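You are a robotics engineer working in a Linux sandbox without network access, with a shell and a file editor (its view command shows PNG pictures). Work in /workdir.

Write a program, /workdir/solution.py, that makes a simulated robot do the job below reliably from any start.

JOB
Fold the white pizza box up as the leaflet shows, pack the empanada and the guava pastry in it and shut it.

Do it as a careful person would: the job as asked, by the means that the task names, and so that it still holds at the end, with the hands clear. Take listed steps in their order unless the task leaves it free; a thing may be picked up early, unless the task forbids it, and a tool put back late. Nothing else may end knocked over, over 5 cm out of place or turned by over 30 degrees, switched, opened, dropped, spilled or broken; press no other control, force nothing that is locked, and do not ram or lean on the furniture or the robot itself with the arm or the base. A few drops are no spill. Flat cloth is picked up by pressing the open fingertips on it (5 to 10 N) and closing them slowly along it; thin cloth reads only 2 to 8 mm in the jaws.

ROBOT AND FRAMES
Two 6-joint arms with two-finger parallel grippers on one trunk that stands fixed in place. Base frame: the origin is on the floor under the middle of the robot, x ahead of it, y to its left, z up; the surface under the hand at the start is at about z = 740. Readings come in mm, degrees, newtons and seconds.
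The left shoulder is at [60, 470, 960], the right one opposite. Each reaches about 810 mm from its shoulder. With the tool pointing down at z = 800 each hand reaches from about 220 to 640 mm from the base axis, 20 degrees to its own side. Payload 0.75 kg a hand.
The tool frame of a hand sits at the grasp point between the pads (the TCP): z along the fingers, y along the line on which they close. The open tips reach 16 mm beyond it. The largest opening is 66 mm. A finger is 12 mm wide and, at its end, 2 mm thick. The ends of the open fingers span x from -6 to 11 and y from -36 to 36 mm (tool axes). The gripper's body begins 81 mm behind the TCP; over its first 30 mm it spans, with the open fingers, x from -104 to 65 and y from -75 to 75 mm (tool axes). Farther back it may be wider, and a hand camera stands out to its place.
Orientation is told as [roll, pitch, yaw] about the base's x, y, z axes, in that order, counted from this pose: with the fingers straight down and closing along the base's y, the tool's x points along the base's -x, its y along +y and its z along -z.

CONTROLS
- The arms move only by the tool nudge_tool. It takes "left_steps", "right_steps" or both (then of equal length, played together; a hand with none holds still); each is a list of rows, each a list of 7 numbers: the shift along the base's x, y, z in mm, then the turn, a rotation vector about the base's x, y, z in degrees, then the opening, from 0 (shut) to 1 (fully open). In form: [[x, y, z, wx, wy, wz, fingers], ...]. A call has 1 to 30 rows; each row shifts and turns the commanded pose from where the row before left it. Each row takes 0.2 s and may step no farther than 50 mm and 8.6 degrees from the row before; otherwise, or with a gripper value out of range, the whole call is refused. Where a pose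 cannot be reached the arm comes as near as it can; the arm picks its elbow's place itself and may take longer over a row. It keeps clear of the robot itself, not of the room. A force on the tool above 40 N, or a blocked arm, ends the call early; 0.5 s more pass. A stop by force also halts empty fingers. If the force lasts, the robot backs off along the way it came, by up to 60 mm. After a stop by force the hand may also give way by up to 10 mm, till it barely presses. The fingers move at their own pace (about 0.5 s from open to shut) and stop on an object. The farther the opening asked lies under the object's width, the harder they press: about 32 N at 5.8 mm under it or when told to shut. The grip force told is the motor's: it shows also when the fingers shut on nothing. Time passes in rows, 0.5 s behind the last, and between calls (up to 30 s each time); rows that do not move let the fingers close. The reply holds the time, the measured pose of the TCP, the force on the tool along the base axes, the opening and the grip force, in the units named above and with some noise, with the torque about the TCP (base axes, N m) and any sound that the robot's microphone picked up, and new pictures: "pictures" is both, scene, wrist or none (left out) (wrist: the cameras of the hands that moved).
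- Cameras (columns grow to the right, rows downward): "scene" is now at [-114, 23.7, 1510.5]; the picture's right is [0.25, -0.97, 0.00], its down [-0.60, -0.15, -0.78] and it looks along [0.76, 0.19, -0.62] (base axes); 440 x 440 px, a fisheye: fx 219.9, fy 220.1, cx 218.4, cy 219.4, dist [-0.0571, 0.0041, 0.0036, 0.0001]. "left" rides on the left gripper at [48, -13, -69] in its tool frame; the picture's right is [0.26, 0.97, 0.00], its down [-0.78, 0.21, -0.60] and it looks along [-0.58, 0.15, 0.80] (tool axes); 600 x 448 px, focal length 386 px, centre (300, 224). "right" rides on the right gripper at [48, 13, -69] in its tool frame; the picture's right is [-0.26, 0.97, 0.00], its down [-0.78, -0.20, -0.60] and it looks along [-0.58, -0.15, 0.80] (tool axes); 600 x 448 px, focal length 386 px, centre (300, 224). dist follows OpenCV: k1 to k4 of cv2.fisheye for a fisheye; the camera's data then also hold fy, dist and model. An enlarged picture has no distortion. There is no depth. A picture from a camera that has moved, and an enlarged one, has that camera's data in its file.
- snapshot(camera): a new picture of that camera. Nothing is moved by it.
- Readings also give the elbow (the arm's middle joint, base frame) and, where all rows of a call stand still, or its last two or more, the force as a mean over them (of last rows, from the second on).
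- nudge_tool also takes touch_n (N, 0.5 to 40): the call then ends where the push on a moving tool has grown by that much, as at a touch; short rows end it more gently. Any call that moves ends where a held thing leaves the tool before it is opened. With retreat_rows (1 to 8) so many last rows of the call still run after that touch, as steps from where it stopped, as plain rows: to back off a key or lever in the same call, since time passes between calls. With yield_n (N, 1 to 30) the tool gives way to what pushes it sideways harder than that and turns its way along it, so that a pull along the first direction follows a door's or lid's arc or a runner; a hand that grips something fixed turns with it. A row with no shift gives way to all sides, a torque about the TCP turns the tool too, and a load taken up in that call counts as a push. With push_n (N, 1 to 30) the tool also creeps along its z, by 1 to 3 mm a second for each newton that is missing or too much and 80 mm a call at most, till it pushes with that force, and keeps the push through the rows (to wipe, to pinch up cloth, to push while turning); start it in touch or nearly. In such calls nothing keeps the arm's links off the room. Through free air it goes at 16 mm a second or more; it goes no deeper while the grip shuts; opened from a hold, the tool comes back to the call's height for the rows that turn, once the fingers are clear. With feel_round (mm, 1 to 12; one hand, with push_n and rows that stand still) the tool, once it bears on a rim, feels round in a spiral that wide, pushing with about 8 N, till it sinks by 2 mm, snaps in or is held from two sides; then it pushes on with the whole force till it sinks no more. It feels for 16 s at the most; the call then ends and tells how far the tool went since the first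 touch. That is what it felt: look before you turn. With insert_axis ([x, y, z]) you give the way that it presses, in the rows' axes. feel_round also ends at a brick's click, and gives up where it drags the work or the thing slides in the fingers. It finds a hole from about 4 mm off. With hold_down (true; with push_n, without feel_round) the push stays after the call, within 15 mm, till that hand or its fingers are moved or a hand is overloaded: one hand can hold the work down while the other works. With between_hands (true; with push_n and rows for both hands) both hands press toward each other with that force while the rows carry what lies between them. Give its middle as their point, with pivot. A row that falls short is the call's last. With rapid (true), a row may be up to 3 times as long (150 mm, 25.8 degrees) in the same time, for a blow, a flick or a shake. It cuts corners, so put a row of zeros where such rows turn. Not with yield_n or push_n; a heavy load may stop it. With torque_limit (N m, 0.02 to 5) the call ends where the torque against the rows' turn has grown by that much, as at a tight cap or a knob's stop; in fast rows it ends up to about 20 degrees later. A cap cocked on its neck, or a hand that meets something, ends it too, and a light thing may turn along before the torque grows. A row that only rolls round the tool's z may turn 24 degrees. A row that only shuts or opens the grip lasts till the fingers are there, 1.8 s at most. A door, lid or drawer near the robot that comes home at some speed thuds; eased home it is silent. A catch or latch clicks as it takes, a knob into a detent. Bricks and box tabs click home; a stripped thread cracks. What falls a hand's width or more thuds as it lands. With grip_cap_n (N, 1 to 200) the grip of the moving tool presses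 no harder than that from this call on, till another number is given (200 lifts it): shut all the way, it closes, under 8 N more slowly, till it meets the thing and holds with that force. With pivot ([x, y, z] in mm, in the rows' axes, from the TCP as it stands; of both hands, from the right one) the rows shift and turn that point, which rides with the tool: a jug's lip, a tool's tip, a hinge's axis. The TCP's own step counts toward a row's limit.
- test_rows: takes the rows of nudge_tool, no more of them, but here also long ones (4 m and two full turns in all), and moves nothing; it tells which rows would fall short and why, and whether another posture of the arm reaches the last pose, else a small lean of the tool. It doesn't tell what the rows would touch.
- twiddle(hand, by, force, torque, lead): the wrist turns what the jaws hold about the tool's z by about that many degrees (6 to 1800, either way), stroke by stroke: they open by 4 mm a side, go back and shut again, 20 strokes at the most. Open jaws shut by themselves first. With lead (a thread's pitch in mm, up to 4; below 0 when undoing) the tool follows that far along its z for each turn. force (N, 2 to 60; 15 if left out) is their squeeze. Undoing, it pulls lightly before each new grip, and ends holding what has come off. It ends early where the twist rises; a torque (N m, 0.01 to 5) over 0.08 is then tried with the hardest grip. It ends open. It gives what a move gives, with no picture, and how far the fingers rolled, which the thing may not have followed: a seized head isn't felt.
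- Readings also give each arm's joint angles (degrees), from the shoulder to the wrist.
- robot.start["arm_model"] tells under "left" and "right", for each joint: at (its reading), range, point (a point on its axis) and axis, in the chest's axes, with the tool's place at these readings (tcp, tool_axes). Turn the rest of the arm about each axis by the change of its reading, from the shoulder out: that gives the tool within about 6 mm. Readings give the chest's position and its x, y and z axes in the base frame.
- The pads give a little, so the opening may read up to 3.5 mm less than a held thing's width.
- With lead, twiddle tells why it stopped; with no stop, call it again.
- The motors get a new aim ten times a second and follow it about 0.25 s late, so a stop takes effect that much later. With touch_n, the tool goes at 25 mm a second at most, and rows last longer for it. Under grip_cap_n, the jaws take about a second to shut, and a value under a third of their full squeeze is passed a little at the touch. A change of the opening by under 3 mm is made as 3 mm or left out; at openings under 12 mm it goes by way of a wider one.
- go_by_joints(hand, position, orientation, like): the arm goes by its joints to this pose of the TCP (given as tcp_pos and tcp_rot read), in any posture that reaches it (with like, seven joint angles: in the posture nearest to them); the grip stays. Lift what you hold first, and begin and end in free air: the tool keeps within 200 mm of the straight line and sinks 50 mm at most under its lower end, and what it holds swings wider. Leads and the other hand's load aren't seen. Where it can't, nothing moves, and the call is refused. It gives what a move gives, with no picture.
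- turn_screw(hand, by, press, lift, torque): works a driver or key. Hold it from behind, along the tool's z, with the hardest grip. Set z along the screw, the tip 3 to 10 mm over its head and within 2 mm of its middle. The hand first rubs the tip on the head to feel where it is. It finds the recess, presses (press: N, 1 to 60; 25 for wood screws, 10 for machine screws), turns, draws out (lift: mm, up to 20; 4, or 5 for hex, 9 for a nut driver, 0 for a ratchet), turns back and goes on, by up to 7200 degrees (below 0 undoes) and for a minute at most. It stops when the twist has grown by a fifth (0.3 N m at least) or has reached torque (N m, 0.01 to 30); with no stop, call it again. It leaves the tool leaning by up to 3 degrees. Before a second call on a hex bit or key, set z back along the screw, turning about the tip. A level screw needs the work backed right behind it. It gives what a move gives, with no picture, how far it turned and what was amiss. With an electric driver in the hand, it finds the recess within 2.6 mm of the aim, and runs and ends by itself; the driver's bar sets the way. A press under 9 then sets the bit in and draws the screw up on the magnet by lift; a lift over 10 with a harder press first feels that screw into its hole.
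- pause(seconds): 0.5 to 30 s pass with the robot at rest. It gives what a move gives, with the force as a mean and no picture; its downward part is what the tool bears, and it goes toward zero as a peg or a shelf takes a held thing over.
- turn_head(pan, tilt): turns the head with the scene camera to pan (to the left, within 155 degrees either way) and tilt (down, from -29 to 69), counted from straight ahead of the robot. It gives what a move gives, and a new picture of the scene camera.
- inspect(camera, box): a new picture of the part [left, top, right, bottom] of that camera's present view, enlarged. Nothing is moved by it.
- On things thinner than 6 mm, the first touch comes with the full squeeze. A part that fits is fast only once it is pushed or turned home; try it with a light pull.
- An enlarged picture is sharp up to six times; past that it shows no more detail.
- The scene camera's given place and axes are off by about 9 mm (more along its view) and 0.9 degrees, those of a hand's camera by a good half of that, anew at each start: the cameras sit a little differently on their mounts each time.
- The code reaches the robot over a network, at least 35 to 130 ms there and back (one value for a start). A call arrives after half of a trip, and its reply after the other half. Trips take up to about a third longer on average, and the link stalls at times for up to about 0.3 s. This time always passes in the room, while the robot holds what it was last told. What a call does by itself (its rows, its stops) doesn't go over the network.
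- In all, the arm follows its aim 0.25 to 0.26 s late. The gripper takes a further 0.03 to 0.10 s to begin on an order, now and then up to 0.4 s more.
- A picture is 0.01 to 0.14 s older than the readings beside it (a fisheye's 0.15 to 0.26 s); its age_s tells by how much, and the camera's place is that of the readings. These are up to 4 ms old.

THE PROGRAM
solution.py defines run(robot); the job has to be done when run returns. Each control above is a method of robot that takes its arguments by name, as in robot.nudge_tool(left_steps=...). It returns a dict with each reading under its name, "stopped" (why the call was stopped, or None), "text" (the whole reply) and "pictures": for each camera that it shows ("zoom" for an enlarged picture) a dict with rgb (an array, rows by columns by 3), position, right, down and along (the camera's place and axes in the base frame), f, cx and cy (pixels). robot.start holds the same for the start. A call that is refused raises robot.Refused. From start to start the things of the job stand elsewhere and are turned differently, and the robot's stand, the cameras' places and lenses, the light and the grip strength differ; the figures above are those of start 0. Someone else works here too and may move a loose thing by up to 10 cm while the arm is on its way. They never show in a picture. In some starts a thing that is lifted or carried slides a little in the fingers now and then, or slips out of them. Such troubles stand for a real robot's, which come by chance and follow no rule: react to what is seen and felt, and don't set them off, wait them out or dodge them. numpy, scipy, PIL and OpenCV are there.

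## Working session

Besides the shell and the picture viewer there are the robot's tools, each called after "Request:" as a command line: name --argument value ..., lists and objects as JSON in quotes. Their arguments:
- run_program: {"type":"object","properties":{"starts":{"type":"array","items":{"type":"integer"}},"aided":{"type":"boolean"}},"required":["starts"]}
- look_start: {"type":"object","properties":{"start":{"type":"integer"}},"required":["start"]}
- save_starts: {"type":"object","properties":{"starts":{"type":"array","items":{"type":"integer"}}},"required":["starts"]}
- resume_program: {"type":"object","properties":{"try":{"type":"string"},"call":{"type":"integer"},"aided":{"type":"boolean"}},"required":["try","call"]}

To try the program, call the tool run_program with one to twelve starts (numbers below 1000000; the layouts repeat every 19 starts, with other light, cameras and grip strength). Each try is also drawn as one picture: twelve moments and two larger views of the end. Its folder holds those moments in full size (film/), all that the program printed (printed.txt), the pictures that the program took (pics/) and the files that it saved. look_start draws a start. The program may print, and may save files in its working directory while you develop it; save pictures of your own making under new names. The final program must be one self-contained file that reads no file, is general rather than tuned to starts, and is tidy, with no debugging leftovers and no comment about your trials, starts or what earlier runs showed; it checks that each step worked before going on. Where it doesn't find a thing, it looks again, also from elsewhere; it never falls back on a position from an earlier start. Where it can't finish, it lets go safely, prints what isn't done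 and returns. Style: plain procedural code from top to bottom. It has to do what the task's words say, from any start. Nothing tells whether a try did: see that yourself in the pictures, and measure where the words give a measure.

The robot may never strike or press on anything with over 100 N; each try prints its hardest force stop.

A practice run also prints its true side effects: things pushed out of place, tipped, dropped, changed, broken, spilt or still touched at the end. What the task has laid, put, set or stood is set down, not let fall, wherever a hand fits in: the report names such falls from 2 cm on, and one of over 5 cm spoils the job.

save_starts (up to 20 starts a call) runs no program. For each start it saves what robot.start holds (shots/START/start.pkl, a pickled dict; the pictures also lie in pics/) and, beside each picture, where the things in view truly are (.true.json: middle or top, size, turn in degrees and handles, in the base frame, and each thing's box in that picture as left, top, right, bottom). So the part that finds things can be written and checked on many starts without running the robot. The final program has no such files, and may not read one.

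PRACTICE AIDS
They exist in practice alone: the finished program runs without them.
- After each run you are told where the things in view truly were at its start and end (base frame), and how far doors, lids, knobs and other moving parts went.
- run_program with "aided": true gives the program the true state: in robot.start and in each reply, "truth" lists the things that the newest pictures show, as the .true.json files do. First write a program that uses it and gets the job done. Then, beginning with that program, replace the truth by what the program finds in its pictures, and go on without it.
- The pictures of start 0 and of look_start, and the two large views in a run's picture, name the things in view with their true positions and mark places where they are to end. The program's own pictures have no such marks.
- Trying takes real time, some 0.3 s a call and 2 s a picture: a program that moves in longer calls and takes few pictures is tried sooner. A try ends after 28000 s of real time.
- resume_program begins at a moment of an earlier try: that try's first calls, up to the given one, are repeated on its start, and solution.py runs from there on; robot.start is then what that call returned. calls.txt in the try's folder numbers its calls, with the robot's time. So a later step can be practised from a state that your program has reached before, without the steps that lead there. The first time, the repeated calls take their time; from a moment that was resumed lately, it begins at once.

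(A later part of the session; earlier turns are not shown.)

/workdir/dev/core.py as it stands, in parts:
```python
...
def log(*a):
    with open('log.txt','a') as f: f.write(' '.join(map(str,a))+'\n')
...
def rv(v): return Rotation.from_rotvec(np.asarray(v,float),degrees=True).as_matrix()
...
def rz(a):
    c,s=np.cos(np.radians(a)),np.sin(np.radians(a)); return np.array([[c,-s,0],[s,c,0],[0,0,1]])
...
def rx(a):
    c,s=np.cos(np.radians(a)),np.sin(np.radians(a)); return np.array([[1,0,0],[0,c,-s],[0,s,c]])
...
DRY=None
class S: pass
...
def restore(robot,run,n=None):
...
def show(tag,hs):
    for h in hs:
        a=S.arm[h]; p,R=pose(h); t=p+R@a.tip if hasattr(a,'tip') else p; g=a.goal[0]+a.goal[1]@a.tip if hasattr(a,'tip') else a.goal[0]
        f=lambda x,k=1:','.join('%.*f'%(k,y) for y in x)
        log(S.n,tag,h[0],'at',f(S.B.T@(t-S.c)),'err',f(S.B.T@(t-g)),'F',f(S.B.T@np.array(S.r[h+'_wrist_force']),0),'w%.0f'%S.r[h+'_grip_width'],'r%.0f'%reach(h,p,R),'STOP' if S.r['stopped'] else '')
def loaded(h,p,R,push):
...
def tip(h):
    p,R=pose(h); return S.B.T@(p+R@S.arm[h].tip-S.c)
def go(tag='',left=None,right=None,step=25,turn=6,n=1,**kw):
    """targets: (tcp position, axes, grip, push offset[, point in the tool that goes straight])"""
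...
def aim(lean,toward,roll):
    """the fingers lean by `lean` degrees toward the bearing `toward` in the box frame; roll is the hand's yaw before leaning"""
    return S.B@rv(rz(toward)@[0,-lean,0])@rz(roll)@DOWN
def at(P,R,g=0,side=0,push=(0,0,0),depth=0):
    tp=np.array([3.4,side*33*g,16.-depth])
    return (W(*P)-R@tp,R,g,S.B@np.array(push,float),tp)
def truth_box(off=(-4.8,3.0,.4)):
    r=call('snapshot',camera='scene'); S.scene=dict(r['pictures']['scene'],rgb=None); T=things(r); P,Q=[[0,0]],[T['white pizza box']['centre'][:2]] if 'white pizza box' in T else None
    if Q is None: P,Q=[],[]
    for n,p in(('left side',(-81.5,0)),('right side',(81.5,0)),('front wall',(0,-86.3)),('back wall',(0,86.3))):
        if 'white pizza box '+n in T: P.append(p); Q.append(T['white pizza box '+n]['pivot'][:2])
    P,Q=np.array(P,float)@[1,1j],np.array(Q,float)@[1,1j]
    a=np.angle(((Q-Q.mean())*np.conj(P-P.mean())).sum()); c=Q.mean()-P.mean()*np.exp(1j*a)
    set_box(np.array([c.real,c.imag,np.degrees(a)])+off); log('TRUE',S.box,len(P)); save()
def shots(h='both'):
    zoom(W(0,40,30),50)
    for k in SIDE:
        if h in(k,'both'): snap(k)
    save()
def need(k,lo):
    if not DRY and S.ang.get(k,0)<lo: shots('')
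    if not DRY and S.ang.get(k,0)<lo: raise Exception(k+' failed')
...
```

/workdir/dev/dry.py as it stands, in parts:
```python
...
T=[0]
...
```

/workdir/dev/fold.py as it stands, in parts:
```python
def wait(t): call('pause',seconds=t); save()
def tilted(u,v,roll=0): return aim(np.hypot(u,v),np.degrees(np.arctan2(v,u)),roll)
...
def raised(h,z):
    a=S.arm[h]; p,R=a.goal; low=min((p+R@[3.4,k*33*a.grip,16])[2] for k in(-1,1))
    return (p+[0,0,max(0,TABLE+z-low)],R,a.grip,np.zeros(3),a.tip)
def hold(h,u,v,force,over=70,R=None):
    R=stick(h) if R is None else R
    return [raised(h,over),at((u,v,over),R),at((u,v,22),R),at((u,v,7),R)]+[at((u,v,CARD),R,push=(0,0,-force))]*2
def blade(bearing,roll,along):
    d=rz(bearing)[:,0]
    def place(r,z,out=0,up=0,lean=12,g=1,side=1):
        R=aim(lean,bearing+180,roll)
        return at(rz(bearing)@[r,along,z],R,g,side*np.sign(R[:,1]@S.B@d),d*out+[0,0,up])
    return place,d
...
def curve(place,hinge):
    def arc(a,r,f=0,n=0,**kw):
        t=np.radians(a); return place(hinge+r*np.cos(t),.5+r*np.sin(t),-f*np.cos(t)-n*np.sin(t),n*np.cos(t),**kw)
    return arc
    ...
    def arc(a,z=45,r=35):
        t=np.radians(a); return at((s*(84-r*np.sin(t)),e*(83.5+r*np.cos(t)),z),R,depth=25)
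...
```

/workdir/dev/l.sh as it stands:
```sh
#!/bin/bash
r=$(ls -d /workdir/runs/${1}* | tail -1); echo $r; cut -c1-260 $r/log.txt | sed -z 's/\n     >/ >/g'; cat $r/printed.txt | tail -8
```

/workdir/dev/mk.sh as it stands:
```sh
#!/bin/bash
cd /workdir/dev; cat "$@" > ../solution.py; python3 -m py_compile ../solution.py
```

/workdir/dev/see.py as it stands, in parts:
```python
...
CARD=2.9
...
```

```bash
cd /workdir/dev; cat > e6.py <<'E'
def main(robot):
    restore(robot,'050',85)
    for f in(20,14,11,9,7,5,3):
        go('cap%d'%f,right=at((0,-85,12),aim(-4,90,0),0),n=2,rest=6,pictures='wrist',grip_cap_n=f); log(S.r['right_finger_force'])
    R=aim(0,90,0)
    go('open',right=[at((0,-83,12),R,.5)]*3,grip_cap_n=200)
    go('open',right=at((0,-83,75),R,.5))
    truth_box(); shots('')
E
./mk.sh core.py see.py cal.py fold.py e6.py
```

```text
(no output)
```

Request:
resume_program --try "050_start9" --call 85 --aided true

```text
start 9: the program ran to its end; ended at 203 s after 11 calls; force stops 0; side effects: takeout is still touched; picture: runs/051_start9/film.png
truly, at the start (base frame, mm): white pizza box middle [366.0, 150.0, 741.0], turned -13.0 degrees; empanada middle [306.0, -184.0, 755.0], turned -84.0 degrees; white pizza box inside top [367.0, 152.0, 743.0], turned -13.0 degrees; guava pastry middle [406.0, -183.0, 755.0], turned -94.0 degrees; small baking sheet middle [356.0, -184.0, 744.0], turned -90.0 degrees; white pizza box inner wall middle [330.0, -11.0, 741.0], turned to 0.0 degrees (shut 90.0, open 0.0); white pizza box wall top middle [336.0, 16.0, 741.0], turned to -0.0 degrees (shut 90.0, open 0.0); white pizza box front wall middle [342.0, 42.0, 741.0], turned to -0.0 degrees (shut 90.0, open 0.0); white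 pizza box right front ear middle [444.0, 17.0, 741.0], turned to -0.0 degrees (shut 90.0, open 0.0); white pizza box left side middle [263.0, 174.0, 741.0], turned to 0.0 degrees (shut 90.0, open 0.0); white pizza box left front ear middle [239.0, 64.0, 741.0], turned to -0.0 degrees (shut 90.0, open 0.0); white pizza box back wall middle [391.0, 258.0, 741.0], turned to -0.0 degrees (shut 90.0, open 0.0); white pizza box right side middle [469.0, 127.0, 741.0], turned to 0.0 degrees (shut 90.0, open 0.0); white pizza box left back ear middle [288.0, 281.0, 741.0], turned to 0.0 degrees (shut 90.0, open 0.0); white pizza box right back ear middle [494.0, 235.0, 741.0], turned to 0.0 degrees (shut 90.0, open 0.0); white pizza box lid middle [414.0, 361.0, 741.0], turned to 0.0 degrees (shut 90.0, open 0.0)
truly, at the end (base frame, mm): white pizza box middle [337.0, 110.0, 741.0], turned 1.0 degrees; empanada middle [306.0, -184.0, 755.0], turned -84.0 degrees; white pizza box inside top [337.0, 112.0, 743.0], turned 1.0 degrees; guava pastry middle [406.0, -183.0, 755.0], turned -94.0 degrees; white pizza box wall top middle [338.0, 27.0, 790.0], turned to 79.5 degrees (shut 90.0, open 0.0); white pizza box back wall middle [335.0, 221.0, 742.0], turned to 0.4 degrees (shut 90.0, open 0.0); white pizza box inner wall middle [338.0, 31.0, 767.0], turned to 99.6 degrees (shut 90.0, open 0.0); white pizza box right back ear middle [391.0, 203.0, 766.0], turned to 70.6 degrees (shut 90.0, open 0.0); white pizza box front wall middle [338.0, 23.0, 766.0], turned to 89.5 degrees (shut 90.0, open 0.0); white pizza box left back ear middle [279.0, 200.0, 766.0], turned to 72.8 degrees (shut 90.0, open 0.0); white pizza box left front ear middle [286.0, 26.0, 766.0], turned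 to 89.6 degrees (shut 90.0, open 0.0); white pizza box right side middle [419.0, 112.0, 766.0], turned to 89.2 degrees (shut 90.0, open 0.0); white pizza box left side middle [255.0, 109.0, 766.0], turned to 89.6 degrees (shut 90.0, open 0.0); white pizza box lid middle [333.0, 327.0, 742.0], turned to -0.4 degrees (shut 90.0, open 0.0); white pizza box right lid wing middle [428.0, 331.0, 742.0], turned to 0.2 degrees (shut 90.0, open 0.0); white pizza box left lid wing middle [237.0, 328.0, 742.0], turned to 0.2 degrees (shut 90.0, open 0.0)
truly, parts that move: white pizza box inner wall turns from 90 (shut) to 0 (open) degrees: 0 at the start, 0 to 110.6 on the way, 99.6 at the end; white pizza box wall top turns from 90 (shut) to 0 (open) degrees: -0 at the start, -0 to 97 on the way, 79.5 at the end; white pizza box front wall turns from 90 (shut) to 0 (open) degrees: -0 at the start, -0 to 90.5 on the way, 89.5 at the end; white pizza box right front ear turns from 90 (shut) to 0 (open) degrees: -0 at the start, -0 to -0 on the way, -0 at the end; white pizza box left side turns from 90 (shut) to 0 (open) degrees: 0 at the start, 0 to 90 on the way, 89.6 at the end; white pizza box left front ear turns from 90 (shut) to 0 (open) degrees: -0 at the start, -0 to 89.6 on the way, 89.6 at the end; white pizza box back wall turns from 90 (shut) to 0 (open) degrees: -0 at the start, -0 to 0.4 on the way, 0.4 at the end; white pizza box right side turns from 90 (shut) to 0 (open) degrees: 0 at the start, 0 to 90 on the way, 89.2 at the end
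```

```bash
cd /workdir; dev/l.sh
```

```text
/workdir/runs/051_start9
86 cap20 r at 0.7,-87.0,13.8 err 0.7,-2.0,1.8 F 7,11,0 w9 r586 
20.4
87 cap14 r at 0.8,-87.1,13.8 err 0.8,-2.1,1.8 F 3,3,7 w9 r586  > box=(337,110,741,1,0)
13.8
88 cap11 r at 0.9,-87.1,12.8 err 0.9,-2.1,0.8 F 6,10,8 w9 r586  > WT=79 IW=101
10.0
   text: ['heard: click, click']
89 cap9 r at 0.9,-87.1,12.7 err 0.9,-2.1,0.7 F 6,9,8 w9 r586 
10.5
90 cap7 r at 0.9,-87.0,12.6 err 0.9,-2.0,0.6 F 4,6,8 w9 r587 
6.8
91 cap5 r at 0.9,-87.1,12.6 err 0.9,-2.1,0.6 F 2,2,4 w9 r587 
6.9
92 cap3 r at 1.2,-87.0,11.3 err 1.2,-2.0,-0.7 F -3,-8,5 w10 r586 
4.3
93 open r at -1.3,-86.1,5.8 err -1.3,-3.1,-6.2 F -3,-3,-4 w33 r574  > FW=90 IW=100
94 open r at 0.1,-84.1,73.4 err 0.1,-1.1,-1.6 F 1,0,-6 w33 r579 
TRUE [331.8 113.4   1.4] 5
```

```bash
cd /workdir/dev; cat > lid.py <<'E'
def pincher(bearing,roll,along,hinge):
    d=rz(bearing)[:,0]
    def jaws(lean,gap,back,z=CARD,press=0,squeeze=0):
        R=aim(lean,bearing,roll); side=-np.sign(R[:,1]@S.B@d)
        p,R,g,push,tp=at(rz(bearing)@[hinge-back,along,z],R,gap/66,side,(0,0,-press))
        return p,R,max(0,gap-squeeze)/66,push,tp
    return jaws,d
def riding(angle,length,back,up):
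    """Lean and gap at which a panel's edge, at this angle, lies `up` above the tip of the outer pad."""
    r,z=back+length*np.cos(np.radians(angle)),length*np.sin(np.radians(angle))-CARD/2
    gap=np.sqrt(r*r+z*z-up*up)
    return np.degrees(np.arctan2(z,r)-np.arctan2(up,gap)),gap
def pinch_fold(h,bearing,roll,along,hinge,length,key,press=18,cap=12):
    jaws,d=pincher(bearing,roll,along,hinge); back=61-length
    go('pre',step=35,turn=8,**{h:[raised(h,70),jaws(-2.5,66,back,70),jaws(-2.5,66,back,15)]})
    go('land',step=8,**{h:[jaws(-2.5,66,back,5),jaws(-2.5,66,back,press=press/2),jaws(-2.5,66,back,press=press)]},rest=1)
    go('bite',**{h:[jaws(-2.5,61,back,press=press,squeeze=5)]*3},grip_cap_n=cap)
    log(S.r[h+'_finger_force'])
    for angles in((3,6,10,15),(20,26,32),(38,44,50)):
        go('lift',**{h:[jaws(*riding(a,length,back,1),back,press=press,squeeze=4) for a in angles]}); log(S.r[h+'_finger_force'])
    go('back',**{h:[jaws(l,66,back,press=press) for l in(24,18,12,6,-1)]})
    need(key,10)
    up=length*np.sin(np.radians(S.ang[key] if not DRY else 22))
    for angles in((24,24,30,38,46),(54,62,70,80,90)):
        go('fold',**{h:[jaws(*riding(a,length,back,up),back,press=press,squeeze=3) for a in angles]}); log(S.r[h+'_finger_force'])
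    go('flat',**{h:[jaws(36,g,back,press=press) for g in(28,24,20,16,12,8)]},grip_cap_n=20); log(S.r[h+'_finger_force'])
    wait(6)
    go('open',**{h:[jaws(36-k*3,g,back,press=press) for k,g in enumerate((16,24,32,40,48))]},grip_cap_n=200)
    go('off',**{h:[jaws(15,50,back,10),jaws(5,50,back,70)]})
E
cat > e6.py <<'E'
def main(robot):
    restore(robot,'051',94)
    truth_box()
    go('park',right=at((0,-170,90),aim(10,90,0),.5),left=raised('left',70))
    pinch_fold('left',0,-90,225,77.5,39,'RW')
    truth_box()
E
./mk.sh core.py see.py cal.py fold.py lid.py e6.py; python3 dry.py 515 v
```

```text
  0.0 park    n4   gap  55  | l r352 pl80 st117 lo80 q[ 41  17 120  30  29  17] | r r553 pl108 st129 lo157 q[54 31 87  7 54 49]
  1.4 pre     n15  gap 122  | l r395 pl93 st51 lo92 q[ 19  28 112   1  43 -71]
  5.0 land    n4   gap 240  | l r388 pl161 st47 lo79 q[ 19  30 112   1  41 -71]
  6.6 bite    n3   gap 241  | l r386 pl159 st50 lo80 q[ 20  29 112   1  41 -71]Traceback (most recent call last):
  File "/workdir/dev/dry.py", line 48, in <module>
    M.run(type('R',(),{'start':{}})); print('time',T[0])
    ~~~~~^^^^^^^^^^^^^^^^^^^^^^^^^^^
  File "/workdir/solution.py", line 177, in run
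    try: main(robot)
         ~~~~^^^^^^^
  File "/workdir/solution.py", line 470, in main
    pinch_fold('left',0,-90,225,77.5,39,'RW')
    ~~~~~~~~~~^^^^^^^^^^^^^^^^^^^^^^^^^^^^^^^
  File "/workdir/solution.py", line 454, in pinch_fold
    log(S.r[h+'_finger_force'])
        ~~~^^^^^^^^^^^^^^^^^^^
KeyError: 'left_finger_force'
```

```bash
cd /workdir/dev; sed -i "s/; log(S.r\[h+'_finger_force'\])//; /^    log(S.r\[h+'_finger_force'\])/d" lid.py; sed -i "s/'w%.0f'%S.r\[h+'_grip_width'\]/'w%.0f\/%.0f'%(S.r[h+'_grip_width'],S.r[h+'_finger_force'])/" core.py; ./mk.sh core.py see.py cal.py fold.py lid.py e6.py; python3 dry.py 515 v | tail -11
```

```text
  6.6 bite    n3   gap 241  | l r386 pl159 st50 lo80 q[ 20  29 112   1  41 -71]
  7.8 lift    n4   gap 238  | l r378 pl141 st55 lo81 q[ 22  25 121  -6  28 -62]
  9.2 lift    n3   gap 237  | l r339 pl118 st77 lo78 q[ 25  21 129 -31  15 -35]
 10.4 lift    n3   gap 236  | l r299 pl98 st86 lo63 q[  29   20  138 -107   15   44]!
 11.6 back    n7   gap 236  | l r383 pl105 st51 lo69 q[ 20  29 113   1  39 -70]!
 13.6 fold    n5   gap 237  | l r376 pl126 st57 lo79 q[ 23  22 126 -16  20 -51]
 15.2 fold    n7   gap 236  | l r310 pl80 st87 lo42 q[  33   23  144 -133   30   75]!
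 17.2 flat    n6   gap 239  | l r248 pl71 st114 lo40 q[  33   23  144 -131   26   74]
 19.0 open    n5   gap 236  | l r289 pl74 st93 lo42 q[ 27  20 134 -70  12   6]!
 20.6 off     n5   gap 231  | l r360 pl112 st88 lo80 q[ 22  15 118  -3  42 -66]
time 22.2
```

Request:
resume_program --try "051_start9" --call 94 --aided true

```text
start 9: the program ran to its end; ended at 217 s after 10 calls; force stops 0; side effects: takeout lid is still touched; picture: runs/052_start9/film.png
truly, at the start (base frame, mm): white pizza box middle [366.0, 150.0, 741.0], turned -13.0 degrees; empanada middle [306.0, -184.0, 755.0], turned -84.0 degrees; white pizza box inside top [367.0, 152.0, 743.0], turned -13.0 degrees; guava pastry middle [406.0, -183.0, 755.0], turned -94.0 degrees; small baking sheet middle [356.0, -184.0, 744.0], turned -90.0 degrees; white pizza box inner wall middle [330.0, -11.0, 741.0], turned to 0.0 degrees (shut 90.0, open 0.0); white pizza box wall top middle [336.0, 16.0, 741.0], turned to -0.0 degrees (shut 90.0, open 0.0); white pizza box front wall middle [342.0, 42.0, 741.0], turned to -0.0 degrees (shut 90.0, open 0.0); white pizza box right front ear middle [444.0, 17.0, 741.0], turned to -0.0 degrees (shut 90.0, open 0.0); white pizza box left side middle [263.0, 174.0, 741.0], turned to 0.0 degrees (shut 90.0, open 0.0); white pizza box left front ear middle [239.0, 64.0, 741.0], turned to -0.0 degrees (shut 90.0, open 0.0); white pizza box back wall middle [391.0, 258.0, 741.0], turned to -0.0 degrees (shut 90.0, open 0.0); white pizza box right side middle [469.0, 127.0, 741.0], turned to 0.0 degrees (shut 90.0, open 0.0); white pizza box left back ear middle [288.0, 281.0, 741.0], turned to 0.0 degrees (shut 90.0, open 0.0);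 white pizza box right back ear middle [494.0, 235.0, 741.0], turned to 0.0 degrees (shut 90.0, open 0.0); white pizza box lid middle [414.0, 361.0, 741.0], turned to 0.0 degrees (shut 90.0, open 0.0)
truly, at the end (base frame, mm): white pizza box middle [336.0, 113.0, 742.0], turned 1.0 degrees; empanada middle [306.0, -184.0, 755.0], turned -84.0 degrees; white pizza box inside top [336.0, 115.0, 743.0], turned 1.0 degrees; guava pastry middle [406.0, -183.0, 755.0], turned -94.0 degrees; white pizza box right lid wing middle [429.0, 334.0, 742.0], turned to 0.4 degrees (shut 90.0, open 0.0); white pizza box lid middle [333.0, 329.0, 741.0], turned to 0.1 degrees (shut 90.0, open 0.0); white pizza box wall top middle [337.0, 30.0, 790.0], turned to 79.5 degrees (shut 90.0, open 0.0); white pizza box front wall middle [337.0, 26.0, 766.0], turned to 89.5 degrees (shut 90.0, open 0.0); white pizza box inner wall middle [337.0, 33.0, 767.0], turned to 99.5 degrees (shut 90.0, open 0.0); white pizza box lid flap middle [332.0, 430.0, 742.0], turned to 0.5 degrees (shut 90.0, open 0.0); white pizza box right back ear middle [391.0, 206.0, 766.0], turned to 70.5 degrees (shut 90.0, open 0.0); white pizza box left front ear middle [285.0, 29.0, 766.0], turned to 89.6 degrees (shut 90.0, open 0.0); white pizza box back wall middle [335.0, 224.0, 742.0], turned to -0.2 degrees (shut 90.0, open 0.0); small baking sheet middle [356.0, -184.0, 744.0], turned -90.0 degrees; white pizza box left lid wing middle [238.0, 331.0, 742.0], turned to 0.3 degrees (shut 90.0, open 0.0); white pizza box left back ear middle [279.0, 204.0, 766.0], turned to 72.7 degrees (shut 90.0, open 0.0)
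truly, parts that move: white pizza box inner wall turns from 90 (shut) to 0 (open) degrees: 0 at the start, 0 to 110.6 on the way, 99.5 at the end; white pizza box wall top turns from 90 (shut) to 0 (open) degrees: -0 at the start, -0 to 97 on the way, 79.5 at the end; white pizza box front wall turns from 90 (shut) to 0 (open) degrees: -0 at the start, -0 to 90.5 on the way, 89.5 at the end; white pizza box right front ear turns from 90 (shut) to 0 (open) degrees: -0 at the start, -0 to -0 on the way, -0 at the end; white pizza box left side turns from 90 (shut) to 0 (open) degrees: 0 at the start, 0 to 90 on the way, 89.6 at the end; white pizza box left front ear turns from 90 (shut) to 0 (open) degrees: -0 at the start, -0 to 89.6 on the way, 89.6 at the end; white pizza box back wall turns from 90 (shut) to 0 (open) degrees: -0 at the start, -0.2 to 0.4 on the way, -0.2 at the end; white pizza box right side turns from 90 (shut) to 0 (open) degrees: 0 at the start, 0 to 90 on the way, 89.1 at the end
```

```bash
cd /workdir; dev/l.sh
```

```text
/workdir/runs/052_start9
TRUE [331.8 113.4   1.4] 5
96 park l at 0.9,47.0,69.9 err 0.8,0.8,-0.1 F -1,1,-6 w0/26 r352 
96 park r at 1.2,-169.3,90.7 err 1.2,0.7,0.7 F 7,9,-1 w33/0 r477  > box=(335,112,741,1,0)
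97 pre l at 52.9,225.7,13.7 err -2.6,0.7,-1.3 F 1,1,4 w66/0 r387 
98 land l at 54.9,225.9,2.9 err -0.6,0.9,0.0 F -1,-1,30 w65/0 r386 
99 bite l at 57.3,225.9,2.7 err 1.8,0.9,-0.2 F 2,1,23 w59/10 r385  > box=(337,112,742,1,0)
100 lift l at 57.0,225.5,3.3 err 1.5,0.5,0.4 F 11,-4,9 w58/8 r351  > RW=14 box=(336,112,742,1,0)
101 lift l at 54.8,224.5,3.3 err -0.7,-0.5,0.4 F 6,-5,8 w55/0 r312  > RW=0.1 box=(337,112,742,1,0)
102 lift l at 51.8,225.9,1.6 err -3.7,0.9,-1.3 F -1,0,9 w51/0 r272  > box=(338,113,742,1,0)
103 back l at 57.7,224.9,2.8 err 2.2,-0.1,-0.1 F -5,1,22 w65/0 r383  > box=(336,113,742,1,0)
CRASH Exception('RW failed') [('run', 177), ('main', 469), ('pinch_fold', 457), ('need', 175)]
```

```bash
cd /workdir/dev; cat > lid.py <<'E'
def pincher(bearing,roll,along,hinge,tilt=0):
    d=rz(bearing)[:,0]
    def jaws(lean,gap,back,z=CARD,press=0,squeeze=0):
        R=aim(lean,bearing,roll); side=-np.sign(R[:,1]@S.B@d)
        R=rv(S.B@d*tilt*np.clip(lean/25,0,1))@R
        p,R,g,push,tp=at(rz(bearing)@[hinge-back,along,z],R,gap/66,side,(0,0,-press))
        return p,R,max(0,gap-squeeze)/66,push,tp
    return jaws,d
def riding(angle,length,back,up):
    """Lean and gap at which a panel's edge, at this angle, lies `up` above the tip of the outer pad."""
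    r,z=back+length*np.cos(np.radians(angle)),length*np.sin(np.radians(angle))-CARD/2
    gap=np.sqrt(r*r+z*z-up*up)
    return np.degrees(np.arctan2(z,r)-np.arctan2(up,gap)),gap
def pinch_fold(h,bearing,roll,along,hinge,length,key,press=20,cap=18,tilt=0):
    jaws,d=pincher(bearing,roll,along,hinge,tilt); back=61-length
    go('pre',step=35,turn=8,**{h:[raised(h,70),jaws(-2.5,66,back,70),jaws(-2.5,66,back,15)]})
    go('land',step=8,**{h:[jaws(-2.5,66,back,5),jaws(-2.5,66,back,press=press/2),jaws(-2.5,66,back,press=press)]},rest=1)
    go('bite',**{h:[jaws(-2.5,61,back,press=press,squeeze=7)]*3},grip_cap_n=cap)
    go('lift',**{h:[jaws(*riding(a,length,back,1),back,press=press,squeeze=7) for a in(6,14,22,30)]})
    go('back',**{h:[jaws(l,66,back,press=press) for l in(10,4,-2)]})
    need(key,5)
    up=length*np.sin(np.radians(S.ang[key] if not DRY else 10))+1
    for angles in((10,10,18,27,36),(45,55)):
        go('fold',**{h:[jaws(*riding(a,length,back,up),back,press=press,squeeze=5) for a in angles]},grip_cap_n=14)
    go('back',**{h:[jaws(l,60,back,press=press) for l in(18,11,4,-2)]})
    need(key,15)
    up=length*np.sin(np.radians(S.ang[key] if not DRY else 24))+1
    for angles in((24,24,34,44),(54,66,78,90)):
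        go('fold',**{h:[jaws(*riding(a,length,back,up),back,press=press,squeeze=3) for a in angles]},grip_cap_n=10)
    go('flat',**{h:[jaws(36,g,back,press=press) for g in(28,24,20,16,12,8)]},grip_cap_n=20)
    wait(6)
    go('open',**{h:[jaws(36-k*3,g,back,press=press) for k,g in enumerate((16,24,32,40,48))]},grip_cap_n=200)
    go('off',**{h:[jaws(15,50,back,10),jaws(5,50,back,70)]})
E
sed -i "s/77.5,39,'RW')/77.5,39,'RW',tilt=15)/" e6.py; ./mk.sh core.py see.py cal.py fold.py lid.py e6.py; python3 dry.py 515 v | tail -12
```

```text
  6.6 bite    n3   gap 241  | l r386 pl159 st50 lo80 q[ 20  29 112   1  41 -71]
  7.8 lift    n5   gap 219  | l r373 pl121 st59 lo76 q[ 30  24 124 -40  28 -25]
  9.4 back    n6   gap 223  | l r386 pl130 st48 lo80 q[ 20  29 112   1  40 -70]
 11.2 fold    n7   gap 223  | l r385 pl126 st51 lo80 q[ 28  24 123 -31  28 -34]
 13.2 fold    n4   gap 212  | l r334 pl103 st84 lo59 q[ 36  24 129 -66  30   3]
 14.6 back    n8   gap 214  | l r383 pl111 st52 lo67 q[ 20  29 113   1  40 -70]
 16.8 fold    n6   gap 227  | l r384 pl133 st52 lo80 q[ 26  25 121 -20  29 -47]
 18.6 fold    n8   gap 214  | l r341 pl83 st85 lo39 q[ 40  25 136 -96  34  36]
 20.8 flat    n6   gap 220  | l r278 pl71 st113 lo31 q[ 42  26 138 -97  34  40]
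 22.6 open    n5   gap 213  | l r317 pl74 st92 lo34 q[ 35  24 128 -61  29  -2]
 24.2 off     n5   gap 215  | l r365 pl112 st88 lo74 q[ 23  16 117  -7  44 -61]
time 25.800000000000004
```

Request:
resume_program --try "051_start9" --call 94 --aided true

```text
start 9: the program ran to its end; ended at 215 s after 8 calls; force stops 0; side effects: takeout lid is still touched; picture: runs/053_start9/film.png
truly, at the start (base frame, mm): white pizza box middle [366.0, 150.0, 741.0], turned -13.0 degrees; empanada middle [306.0, -184.0, 755.0], turned -84.0 degrees; white pizza box inside top [367.0, 152.0, 743.0], turned -13.0 degrees; guava pastry middle [406.0, -183.0, 755.0], turned -94.0 degrees; small baking sheet middle [356.0, -184.0, 744.0], turned -90.0 degrees; white pizza box inner wall middle [330.0, -11.0, 741.0], turned to 0.0 degrees (shut 90.0, open 0.0); white pizza box wall top middle [336.0, 16.0, 741.0], turned to -0.0 degrees (shut 90.0, open 0.0); white pizza box front wall middle [342.0, 42.0, 741.0], turned to -0.0 degrees (shut 90.0, open 0.0); white pizza box right front ear middle [444.0, 17.0, 741.0], turned to -0.0 degrees (shut 90.0, open 0.0); white pizza box left side middle [263.0, 174.0, 741.0], turned to 0.0 degrees (shut 90.0, open 0.0); white pizza box left front ear middle [239.0, 64.0, 741.0], turned to -0.0 degrees (shut 90.0, open 0.0); white pizza box back wall middle [391.0, 258.0, 741.0], turned to -0.0 degrees (shut 90.0, open 0.0); white pizza box right side middle [469.0, 127.0, 741.0], turned to 0.0 degrees (shut 90.0, open 0.0); white pizza box left back ear middle [288.0, 281.0, 741.0], turned to 0.0 degrees (shut 90.0, open 0.0); white pizza box right back ear middle [494.0, 235.0, 741.0], turned to 0.0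 degrees (shut 90.0, open 0.0); white pizza box lid middle [414.0, 361.0, 741.0], turned to 0.0 degrees (shut 90.0, open 0.0)
truly, at the end (base frame, mm): white pizza box middle [333.0, 112.0, 742.0], turned 1.0 degrees; empanada middle [306.0, -184.0, 755.0], turned -84.0 degrees; white pizza box inside top [333.0, 113.0, 743.0], turned 1.0 degrees; guava pastry middle [406.0, -183.0, 755.0], turned -94.0 degrees; white pizza box right lid wing middle [424.0, 333.0, 742.0], turned to 0.6 degrees (shut 90.0, open 0.0); white pizza box lid middle [328.0, 328.0, 741.0], turned to 0.2 degrees (shut 90.0, open 0.0); white pizza box wall top middle [335.0, 28.0, 790.0], turned to 79.5 degrees (shut 90.0, open 0.0); white pizza box front wall middle [335.0, 25.0, 766.0], turned to 89.5 degrees (shut 90.0, open 0.0); white pizza box inner wall middle [335.0, 32.0, 767.0], turned to 99.5 degrees (shut 90.0, open 0.0); white pizza box lid flap middle [326.0, 429.0, 742.0], turned to 0.7 degrees (shut 90.0, open 0.0); white pizza box right back ear middle [387.0, 205.0, 766.0], turned to 70.6 degrees (shut 90.0, open 0.0); white pizza box left front ear middle [283.0, 27.0, 766.0], turned to 89.6 degrees (shut 90.0, open 0.0); white pizza box back wall middle [331.0, 222.0, 742.0], turned to -0.3 degrees (shut 90.0, open 0.0); small baking sheet middle [356.0, -184.0, 744.0], turned -90.0 degrees; white pizza box left lid wing middle [233.0, 329.0, 742.0], turned to 0.6 degrees (shut 90.0, open 0.0); white pizza box left back ear middle [275.0, 202.0, 766.0], turned to 72.8 degrees (shut 90.0, open 0.0)
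truly, parts that move: white pizza box inner wall turns from 90 (shut) to 0 (open) degrees: 0 at the start, 0 to 99.6 on the way, 99.5 at the end; white pizza box wall top turns from 90 (shut) to 0 (open) degrees: -0 at the start, -0 to 79.5 on the way, 79.5 at the end; white pizza box front wall turns from 90 (shut) to 0 (open) degrees: -0 at the start, -0 to 89.5 on the way, 89.5 at the end; white pizza box right front ear turns from 90 (shut) to 0 (open) degrees: -0 at the start, -0 to -0 on the way, -0 at the end; white pizza box left side turns from 90 (shut) to 0 (open) degrees: 0 at the start, 0 to 89.6 on the way, 89.6 at the end; white pizza box left front ear turns from 90 (shut) to 0 (open) degrees: -0 at the start, -0 to 89.6 on the way, 89.6 at the end; white pizza box back wall turns from 90 (shut) to 0 (open) degrees: -0 at the start, -0.3 to 0.4 on the way, -0.3 at the end; white pizza box right side turns from 90 (shut) to 0 (open) degrees: 0 at the start, 0 to 89.2 on the way, 89.1 at the end
```

```bash
cd /workdir; dev/l.sh
```

```text
/workdir/runs/053_start9
TRUE [331.8 113.4   1.4] 5
96 park l at 1.1,47.1,70.0 err 1.1,0.9,0.0 F -0,1,-6 w0/26 r352 
96 park r at 1.4,-169.6,91.1 err 1.4,0.4,1.1 F 7,9,-1 w33/0 r477  > box=(335,112,741,1,0)
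97 pre l at 54.1,225.6,15.4 err -1.4,0.6,0.4 F 3,1,4 w66/0 r387 
98 land l at 54.8,225.9,3.1 err -0.7,0.9,0.2 F -1,-1,30 w65/0 r387 
99 bite l at 57.6,225.9,2.6 err 2.1,0.9,-0.3 F 11,-3,28 w57/10 r385  > box=(336,112,742,1,0)
100 lift l at 54.3,224.8,2.9 err -1.2,-0.2,0.0 F 4,-5,13 w51/0 r334 
101 back l at 54.8,225.3,2.6 err -0.7,0.3,-0.3 F -8,1,24 w66/0 r385  > box=(333,112,742,1,0)
CRASH Exception('RW failed') [('run', 177), ('main', 474), ('pinch_fold', 457), ('need', 175)]
```

```bash
cd /workdir/dev; cat > lid.py <<'E'
def lid_frame(wall,bend):
    """Origin (on the lid's hinge) and axes of the lid in the box frame."""
    return np.array([0,86.3,1.45])+rx(wall)@[0,47.7,0],rx(wall+bend)
def raise_lid():
    place,d=blade(90,0,0)
    go('pre',step=35,turn=8,left=[raised('left',70),place(343,70,lean=6),place(343,20,lean=6)],right=hold('right',0,-50,14,70,tilted(0,38)))
    go('land',step=10,left=[place(343,4,lean=6),place(343,.5,0,-3,lean=6)])
    go('push',n=3,left=place(333.5,.5,-5,-2,lean=6))
    edge=tip('left')@d; arc=curve(place,edge-248.2)
    go('lift',step=12,left=[arc(a,247,5,lean=l) for a,l in((1,6),(3,6),(8,8),(16,12),(24,16),(30,20))])
    need('BW',12)
    def behind(wall,bend):
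        o,A=lid_frame(wall,bend); p=o+A@[0,180,-2]
        return place(p[1],p[2],lean=20-bend/3,g=.6)
    go('lift',step=25,left=[arc(36,240,2,lean=20)]+[behind(w,0) for w in(45,55,65,75,90)]+[behind(90,b) for b in(15,30,45)])
    wait(5)
    go('back',step=25,left=[behind(90,30),behind(80,25),behind(65,22),behind(50,20),behind(42,18)])
def gripping(frame,hinge,out,angle,point,slant,g,back=0):
    """A grip on a panel that is folded by `angle` round a hinge of the lid; `out` points from the hinge to its edge when flat."""
    o,A=frame; out=np.array(out,float); line=np.cross(out,[0,0,1]); T=A@rv(line*angle)
    z=-(out*np.cos(np.radians(slant))+abs(line)*np.sin(np.radians(slant))); y=np.array([0,0,-1.])
    return at(o+A@hinge+T@(out*point-z*back),S.B@T@np.c_[np.cross(y,z),y,z],g)
def twist_wing(s,wall,bend):
    def grip(angle,g,back=0): return gripping(lid_frame(wall,bend),[77.5*s,119,0],[s,0,0],angle,16,70,g,back)
    go('pre',step=35,turn=8,left=[raised('left',265),grip(0,1,100)])
    go('in',left=grip(0,1))
    go('grip',left=[grip(0,0)]*3,grip_cap_n=200)
    go('twist',turn=8,left=[grip(a,0) for a in(20,40,60,80,100)],rest=2)
    go('back',turn=8,left=[grip(a,0) for a in(80,55)])
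    go('open',left=[grip(55,.25)]*2)
    go('out',left=grip(55,.25,100))
def twist_flap(wall,bend):
    def grip(k,angle,g,back=0): return gripping(lid_frame(wall*k,bend*k+6*(1-k)),[0,162,0],[0,1,0],angle,9,0,g,back)
    go('pre',step=35,turn=8,left=[raised('left',265),grip(1,0,1,60)])
    go('in',left=grip(1,0,1))
    go('grip',left=[grip(1,0,0)]*3)
    go('twist',turn=8,left=[grip(k,112*(1-k),0) for k in(.8,.6,.4,.2,0)],rest=2)
    go('back',turn=8,left=[grip(k,a,0) for k,a in((.15,85),(.3,62),(.42,56))])
    go('open',left=[grip(.42,56,.3)]*2)
    go('out',left=grip(.42,56,.3,70))
def press_flat(bearing,roll,along,hinge,tilt=0,back=33,press=12):
    d=rz(bearing)[:,0]
    def jaws(lean,gap,wall=0,over=0,push=press):
        R=aim(lean,bearing,roll); side=-np.sign(R[:,1]@S.B@d)
        R=S.B@rx(wall/2)@rv(d*tilt*np.clip(lean/25,0,1))@S.B.T@R
        p=[0,86.3,1.45]+rx(wall)@(rz(bearing)@[hinge-back,along,1.45]-[0,86.3,0])
        return at(p+[0,0,over],R,gap/66,side,(0,0,-push))
    go('pre',step=35,turn=8,left=[raised('left',200),jaws(0,66,42,50,0),jaws(0,66,42,0,0)])
    go('down',step=18,left=[jaws(0,66,w,0,0) for w in(30,20,10,3)]+[jaws(0,66)]*2)
    go('fold',left=[jaws(*x) for x in((0,62),(3,57),(8,52),(14,47),(20,42),(26,37),(31,32))])
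    go('flat',left=[jaws(35,g) for g in(27,22,17,12,7)],grip_cap_n=20,rest=2)
    wait(7)
    go('open',left=[jaws(*x) for x in((33,16),(28,26),(20,36),(10,46),(3,52))],grip_cap_n=200)
    go('off',step=20,left=[jaws(0,52,w,0,0) for w in(3,12,24,36)]+[jaws(0,52,36,70,0)])
E
cat > e6.py <<'E'
def main(robot):
    restore(robot,'051',94)
    truth_box()
    raise_lid(); shots('')
    wall,bend=(54,26) if DRY else (S.ang['BW'],S.ang['LID'])
    twist_wing(1,wall,bend); twist_wing(-1,wall,bend); shots('')
    twist_flap(wall,bend); shots('')
    press_flat(90,0,0,296)
    press_flat(0,-90,215,77.5,15)
    press_flat(180,-90,-215,77.5)
    shots('')
E
./mk.sh core.py see.py cal.py fold.py lid.py e6.py; python3 dry.py 515 v
```

```text
  0.0 pre     n15  gap  18  | l r352 pl81 st119 lo97 q[  4  12 138  12  29  -6] | r r580 pl87 st96 lo33 q[56 49 82 54 26 10]
  3.6 land    n3   gap 296  | l r270 pl81 st113 lo82 q[  4  17 138  14  25  -8]
  4.8 push    n3   gap 287  | l r271 pl81 st113 lo82 q[  6  17 138  14  25  -6]
  6.0 lift    n13  gap 285  | l r294 pl81 st114 lo86 q[  2  -5 133  25  53 -12]
  9.2 lift    n18  gap  40  | l r511 pl143 st152 lo210 q[55 26 76  3 73 55]
 13.4 back    n13  gap  54  | l r494 pl168 st234 lo269 q[ 21  -8 122  15  61  16]
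 16.6 pre     n7   gap 234  | l r550 pl184 st111 lo295 q[ 19  30  61  16 105  20]
 18.6 in      n4   gap 168  | l r535 pl241 st17 lo214 q[22 28 82 17 85 18]
 20.0 grip    n3   gap 197  | l r494 pl243 st18 lo214 q[22 28 82 17 85 18]
 21.2 twist   n15  gap 119  | l r504 pl207 st18 lo217 q[ 39  18  94 -10  72 -56]
 25.2 back    n7   gap 119  | l r498 pl213 st73 lo237 q[ 33  27  81   1  85 -23]
 27.2 open    n2   gap 161  | l r498 pl231 st73 lo237 q[ 33  27  81   1  85 -23]
 28.2 out     n4   gap 176  | l r556 pl244 st75 lo261 q[ 32  29  58   1 106 -23]
 29.6 pre     n10  gap 197  | l r560 pl150 st142 lo301 q[ 67 -33 133 -17  64  75]
 32.2 in      n4   gap 171  | l r281 pl73 st321 lo209 q[ 60 -18 142 -20  40  77]
 33.6 grip    n3   gap 199  | l r253 pl78 st322 lo209 q[ 60 -18 142 -20  40  77]
 34.8 twist   n15  gap 141  | l r371 pl78 st252 lo211 q[ 52   3 116  -3  71 154]
 38.8 back    n7   gap 141  | l r367 pl85 st259 lo223 q[ 61  -5 126 -15  60 125]
 40.8 open    n2   gap 167  | l r328 pl80 st295 lo223 q[ 61  -5 126 -15  60 125]
 41.8 out     n4   gap 181  | l r384 pl99 st321 lo247 q[ 65 -12 113 -13  80 124]
 43.2 pre     n9   gap 205  | l r409 pl170 st260 lo329 q[ 31  -8 106   9  76  30]
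 45.6 in      n3   gap 183  | l r398 pl177 st240 lo285 q[ 32  -4 114   9  65  30]
 46.8 grip    n3   gap 210  | l r379 pl181 st241 lo285 q[ 32  -4 114   9  65  30]
 48.0 twist   n12  gap 219  | l r371 pl82 st112 lo77 q[ 31  22 128 -31  50  56]
 51.4 back    n6   gap 228  | l r315 pl84 st121 lo110 q[ 21  -2 129  -4  54  24]
 53.2 open    n2   gap 248  | l r315 pl137 st149 lo203 q[ 21  -2 129  -4  54  24]
 54.2 out     n3   gap 257  | l r349 pl150 st156 lo226 q[ 22  -9 121  -3  69  24]
 55.4 pre     n6   gap 206  | l r366 pl132 st146 lo196 q[ 34   5 121 -19  67  44]
 57.2 down    n11  gap 213  | l r336 pl81 st113 lo81 q[ 12  17 137   0  26  13]
 60.0 fold    n7   gap 195  | l r331 pl81 st106 lo56 q[ 34  27 125 -32  52  61]
 62.0 flat    n5   gap 168  | l r346 pl82 st103 lo41 q[ 38  31 122 -33  56  64]
 64.0 open    n8   gap 179  | l r340 pl81 st104 lo48 q[ 15  17 136  -6  27  22]
 66.2 off     n11  gap 211  | l r361 pl81 st115 lo90 q[ 31  -2 118 -16  74  38]
 69.0 pre     n15  gap 100  | l r445 pl165 st83 lo147 q[ 36  26 100 -18  68 -44]
 72.6 down    n9   gap 110  | l r422 pl146 st64 lo81 q[ 22  28 115   0  37 -67]
 75.0 fold    n10  gap 125  | l r371 pl76 st66 lo47 q[ 42  25 134 -80  31  23]
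 77.6 flat    n5   gap 128  | l r279 pl61 st124 lo33 q[ 44  26 138 -92  34  38]
 79.6 open    n8   gap 126  | l r359 pl67 st78 lo39 q[ 24  26 119  -5  34 -61]
 81.8 off     n11  gap 109  | l r432 pl140 st73 lo88 q[ 34  17 100 -15  74 -49]
 84.6 pre     n9   gap 102  | l r451 pl26 st118 lo147 q[ 53  10 126 -14  62 -28]
 87.0 down    n9   gap 112  | l r310 pl0! st219 lo81 q[ 37  13 145   0  22 -52]
 89.4 fold    n7   gap 158  | l r351 pl2! st141 lo56 q[ 24  29 121  14  60 -76]
 91.4 flat    n5   gap 158  | l r374 pl76 st122 lo41 q[ 22  33 115  14  65 -77]
 93.4 open    n8   gap 158  | l r364 pl13 st130 lo48 q[ 34  15 142   4  26 -59]
 95.6 off     n11  gap 110  | l r335 pl12 st214 lo88 q[ 50   0 124 -12  71 -34]
time 98.39999999999999
```

```bash
cd /workdir/dev; python3 - <<'E'
s=open('lid.py').read()
s=s.replace("jaws(0,66","jaws(7,66").replace("((0,62),(3,57),(8,52),(14,47)","((7,61),(8,56),(10,51),(14,47)").replace("(3,52)","(8,52)").replace("jaws(0,52","jaws(8,52")
open('lid.py','w').write(s)
E
./mk.sh core.py see.py cal.py fold.py lid.py e6.py; python3 dry.py 515
```

```text
time 97.8
```

Request:
resume_program --try "051_start9" --call 94 --aided true

```text
start 9: the program ran to its end; ended at 210 s after 5 calls; force stops 1, the hardest at 43 N; side effects: takeout roll is still touched; picture: runs/054_start9/film.png
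truly, at the start (base frame, mm): white pizza box middle [366.0, 150.0, 741.0], turned -13.0 degrees; empanada middle [306.0, -184.0, 755.0], turned -84.0 degrees; white pizza box inside top [367.0, 152.0, 743.0], turned -13.0 degrees; guava pastry middle [406.0, -183.0, 755.0], turned -94.0 degrees; small baking sheet middle [356.0, -184.0, 744.0], turned -90.0 degrees; white pizza box inner wall middle [330.0, -11.0, 741.0], turned to 0.0 degrees (shut 90.0, open 0.0); white pizza box wall top middle [336.0, 16.0, 741.0], turned to -0.0 degrees (shut 90.0, open 0.0); white pizza box front wall middle [342.0, 42.0, 741.0], turned to -0.0 degrees (shut 90.0, open 0.0); white pizza box right front ear middle [444.0, 17.0, 741.0], turned to -0.0 degrees (shut 90.0, open 0.0); white pizza box left side middle [263.0, 174.0, 741.0], turned to 0.0 degrees (shut 90.0, open 0.0); white pizza box left front ear middle [239.0, 64.0, 741.0], turned to -0.0 degrees (shut 90.0, open 0.0); white pizza box back wall middle [391.0, 258.0, 741.0], turned to -0.0 degrees (shut 90.0, open 0.0); white pizza box right side middle [469.0, 127.0, 741.0], turned to 0.0 degrees (shut 90.0, open 0.0); white pizza box left back ear middle [288.0, 281.0, 741.0], turned to 0.0 degrees (shut 90.0, open 0.0); white pizza box right back ear middle [494.0, 235.0, 741.0], turned to 0.0 degrees (shut 90.0, open 0.0); white pizza box lid middle [414.0, 361.0, 741.0], turned to 0.0 degrees (shut 90.0, open 0.0)
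truly, at the end (base frame, mm): white pizza box middle [335.0, 112.0, 741.0], turned 1.0 degrees; empanada middle [306.0, -184.0, 755.0], turned -84.0 degrees; white pizza box inside top [335.0, 114.0, 743.0], turned 1.0 degrees; guava pastry middle [406.0, -183.0, 755.0], turned -94.0 degrees; white pizza box lid flap middle [329.0, 429.0, 742.0], turned to 0.5 degrees (shut 90.0, open 0.0); white pizza box wall top middle [336.0, 29.0, 789.0], turned to 94.5 degrees (shut 90.0, open 0.0); white pizza box inner wall middle [336.0, 32.0, 765.0], turned to 86.0 degrees (shut 90.0, open 0.0); white pizza box front wall middle [336.0, 26.0, 766.0], turned to 89.5 degrees (shut 90.0, open 0.0); white pizza box right side middle [416.0, 114.0, 766.0], turned to 89.8 degrees (shut 90.0, open 0.0); white pizza box lid middle [331.0, 329.0, 741.0], turned to 0.0 degrees (shut 90.0, open 0.0); white pizza box left side middle [253.0, 111.0, 766.0], turned to 89.8 degrees (shut 90.0, open 0.0); white pizza box right lid wing middle [426.0, 333.0, 742.0], turned to 0.2 degrees (shut 90.0, open 0.0); white pizza box left lid wing middle [235.0, 330.0, 742.0], turned to 0.2 degrees (shut 90.0, open 0.0); white pizza box right back ear middle [389.0, 206.0, 766.0], turned to 70.6 degrees (shut 90.0, open 0.0); white pizza box back wall middle [333.0, 223.0, 741.0], turned to -0.0 degrees (shut 90.0, open 0.0); small baking sheet middle [356.0, -184.0, 744.0], turned -90.0 degrees
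truly, parts that move: white pizza box inner wall turns from 90 (shut) to 0 (open) degrees: 0 at the start, 0 to 99.6 on the way, 86 at the end; white pizza box wall top turns from 90 (shut) to 0 (open) degrees: -0 at the start, -0 to 94.5 on the way, 94.5 at the end; white pizza box front wall turns from 90 (shut) to 0 (open) degrees: -0 at the start, -0 to 90.5 on the way, 89.5 at the end; white pizza box right front ear turns from 90 (shut) to 0 (open) degrees: -0 at the start, -0 to -0 on the way, -0 at the end; white pizza box left side turns from 90 (shut) to 0 (open) degrees: 0 at the start, 0 to 89.8 on the way, 89.8 at the end; white pizza box left front ear turns from 90 (shut) to 0 (open) degrees: -0 at the start, -0 to -0 on the way, -0 at the end; white pizza box back wall turns from 90 (shut) to 0 (open) degrees: -0 at the start, -0 to 0.4 on the way, -0 at the end; white pizza box right side turns from 90 (shut) to 0 (open) degrees: 0 at the start, 0 to 89.8 on the way, 89.8 at the end
```

```bash
cd /workdir; dev/l.sh
```

```text
/workdir/runs/054_start9
TRUE [331.8 113.4   1.4] 5
96 pre l at 1.3,343.6,21.4 err 1.3,0.6,1.4 F 1,-0,2 w66/0 r269 
96 pre r at 3.4,-37.9,31.0 err 3.4,12.1,28.1 F -4,-3,36 w0/26 r493  > FW=90 WT=94 IW=86 box=(335,112,741,1,0)
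97 land l at -2.6,343.2,0.6 err -2.6,0.2,0.1 F -2,3,17 w66/0 r267 
98 push l at -1.8,340.5,0.5 err -1.8,7.0,0.0 F -9,18,22 w66/0 r268 
   text: ['stopped in row 3 (right hand): the force on the tool passed its limit at 43 N (the readings are from after the stop); the commanded pose is now the measured one']
99 lift l at 0.3,338.4,4.4 err 0.0,0.0,0.0 F 0,1,4 w66/0 r268 STOP
CRASH Exception('stopped') [('run', 177), ('main', 494), ('raise_lid', 446), ('go', 126)]
```

```bash
cd /workdir/dev; python3 - <<'E'
s=open('lid.py').read()
s=s.replace("right=hold('right',0,-50,14,70,tilted(0,38)))","right=hold('right',0,-26,14,70,aim(25,90,-90)))")
s=s.replace("""    go('push',n=3,left=place(333.5,.5,-5,-2,lean=6))
""","""    S.arm['left'].dirn*=0
    go('push',n=3,left=place(332.5,tip('left')[2]+.2,-5,0,lean=6))
""").replace("place(343,.5,0,-3,lean=6)","place(343,.5,0,-1,lean=6)")
open('lid.py','w').write(s)
E
./mk.sh core.py see.py cal.py fold.py lid.py e6.py; python3 dry.py 515 v | head -5;  python3 dry.py 515
```

```text
  0.0 pre     n19  gap  18  | l r352 pl81 st119 lo97 q[  4  12 138  12  29  -6] | r r580 pl73 st118 lo52 q[ 60  55  65  20  41 136]
  4.4 land    n3   gap 249  | l r270 pl81 st113 lo82 q[  4  17 138  14  25  -8]
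  5.6 push    n3   gap 238  | l r271 pl81 st113 lo82 q[  6  17 138  14  25  -5]
  6.8 lift    n13  gap 237  | l r294 pl81 st114 lo86 q[  2  -5 133  25  53 -12]
 10.0 lift    n18  gap   2! | l r511 pl143 st152 lo210 q[55 26 76  3 73 55]
 10.0 lift    n18  gap   2! | l r511 pl143 st152 lo210 q[55 26 76  3 73 55]
time 98.60000000000001
```

```bash
cd /workdir/dev; python3 - <<'E'
s=open('lid.py').read()
s=s.replace("hold('right',0,-26,14,70,aim(25,90,-90))","hold('right',0,-20,14,70,aim(31,90,-90))").replace("lean=20-bend/3,g=.6)","lean=20-bend/3,g=.35)").replace("for b in(15,30,45)","for b in(15,30,42)")
open('lid.py','w').write(s)
E
./mk.sh core.py see.py cal.py fold.py lid.py e6.py; python3 dry.py 515 v | head -5
```

```text
  0.0 pre     n19  gap  18  | l r352 pl81 st119 lo97 q[  4  12 138  12  29  -6] | r r580 pl73 st116 lo37 q[ 59  54  69  29  34 127]
  4.4 land    n3   gap 253  | l r270 pl81 st113 lo82 q[  4  17 138  14  25  -8]
  5.6 push    n3   gap 243  | l r271 pl81 st113 lo82 q[  6  17 138  14  25  -5]
  6.8 lift    n13  gap 242  | l r294 pl81 st114 lo86 q[  2  -5 133  25  53 -12]
 10.0 lift    n18  gap  36  | l r498 pl143 st152 lo210 q[54 23 81  4 71 54]
```

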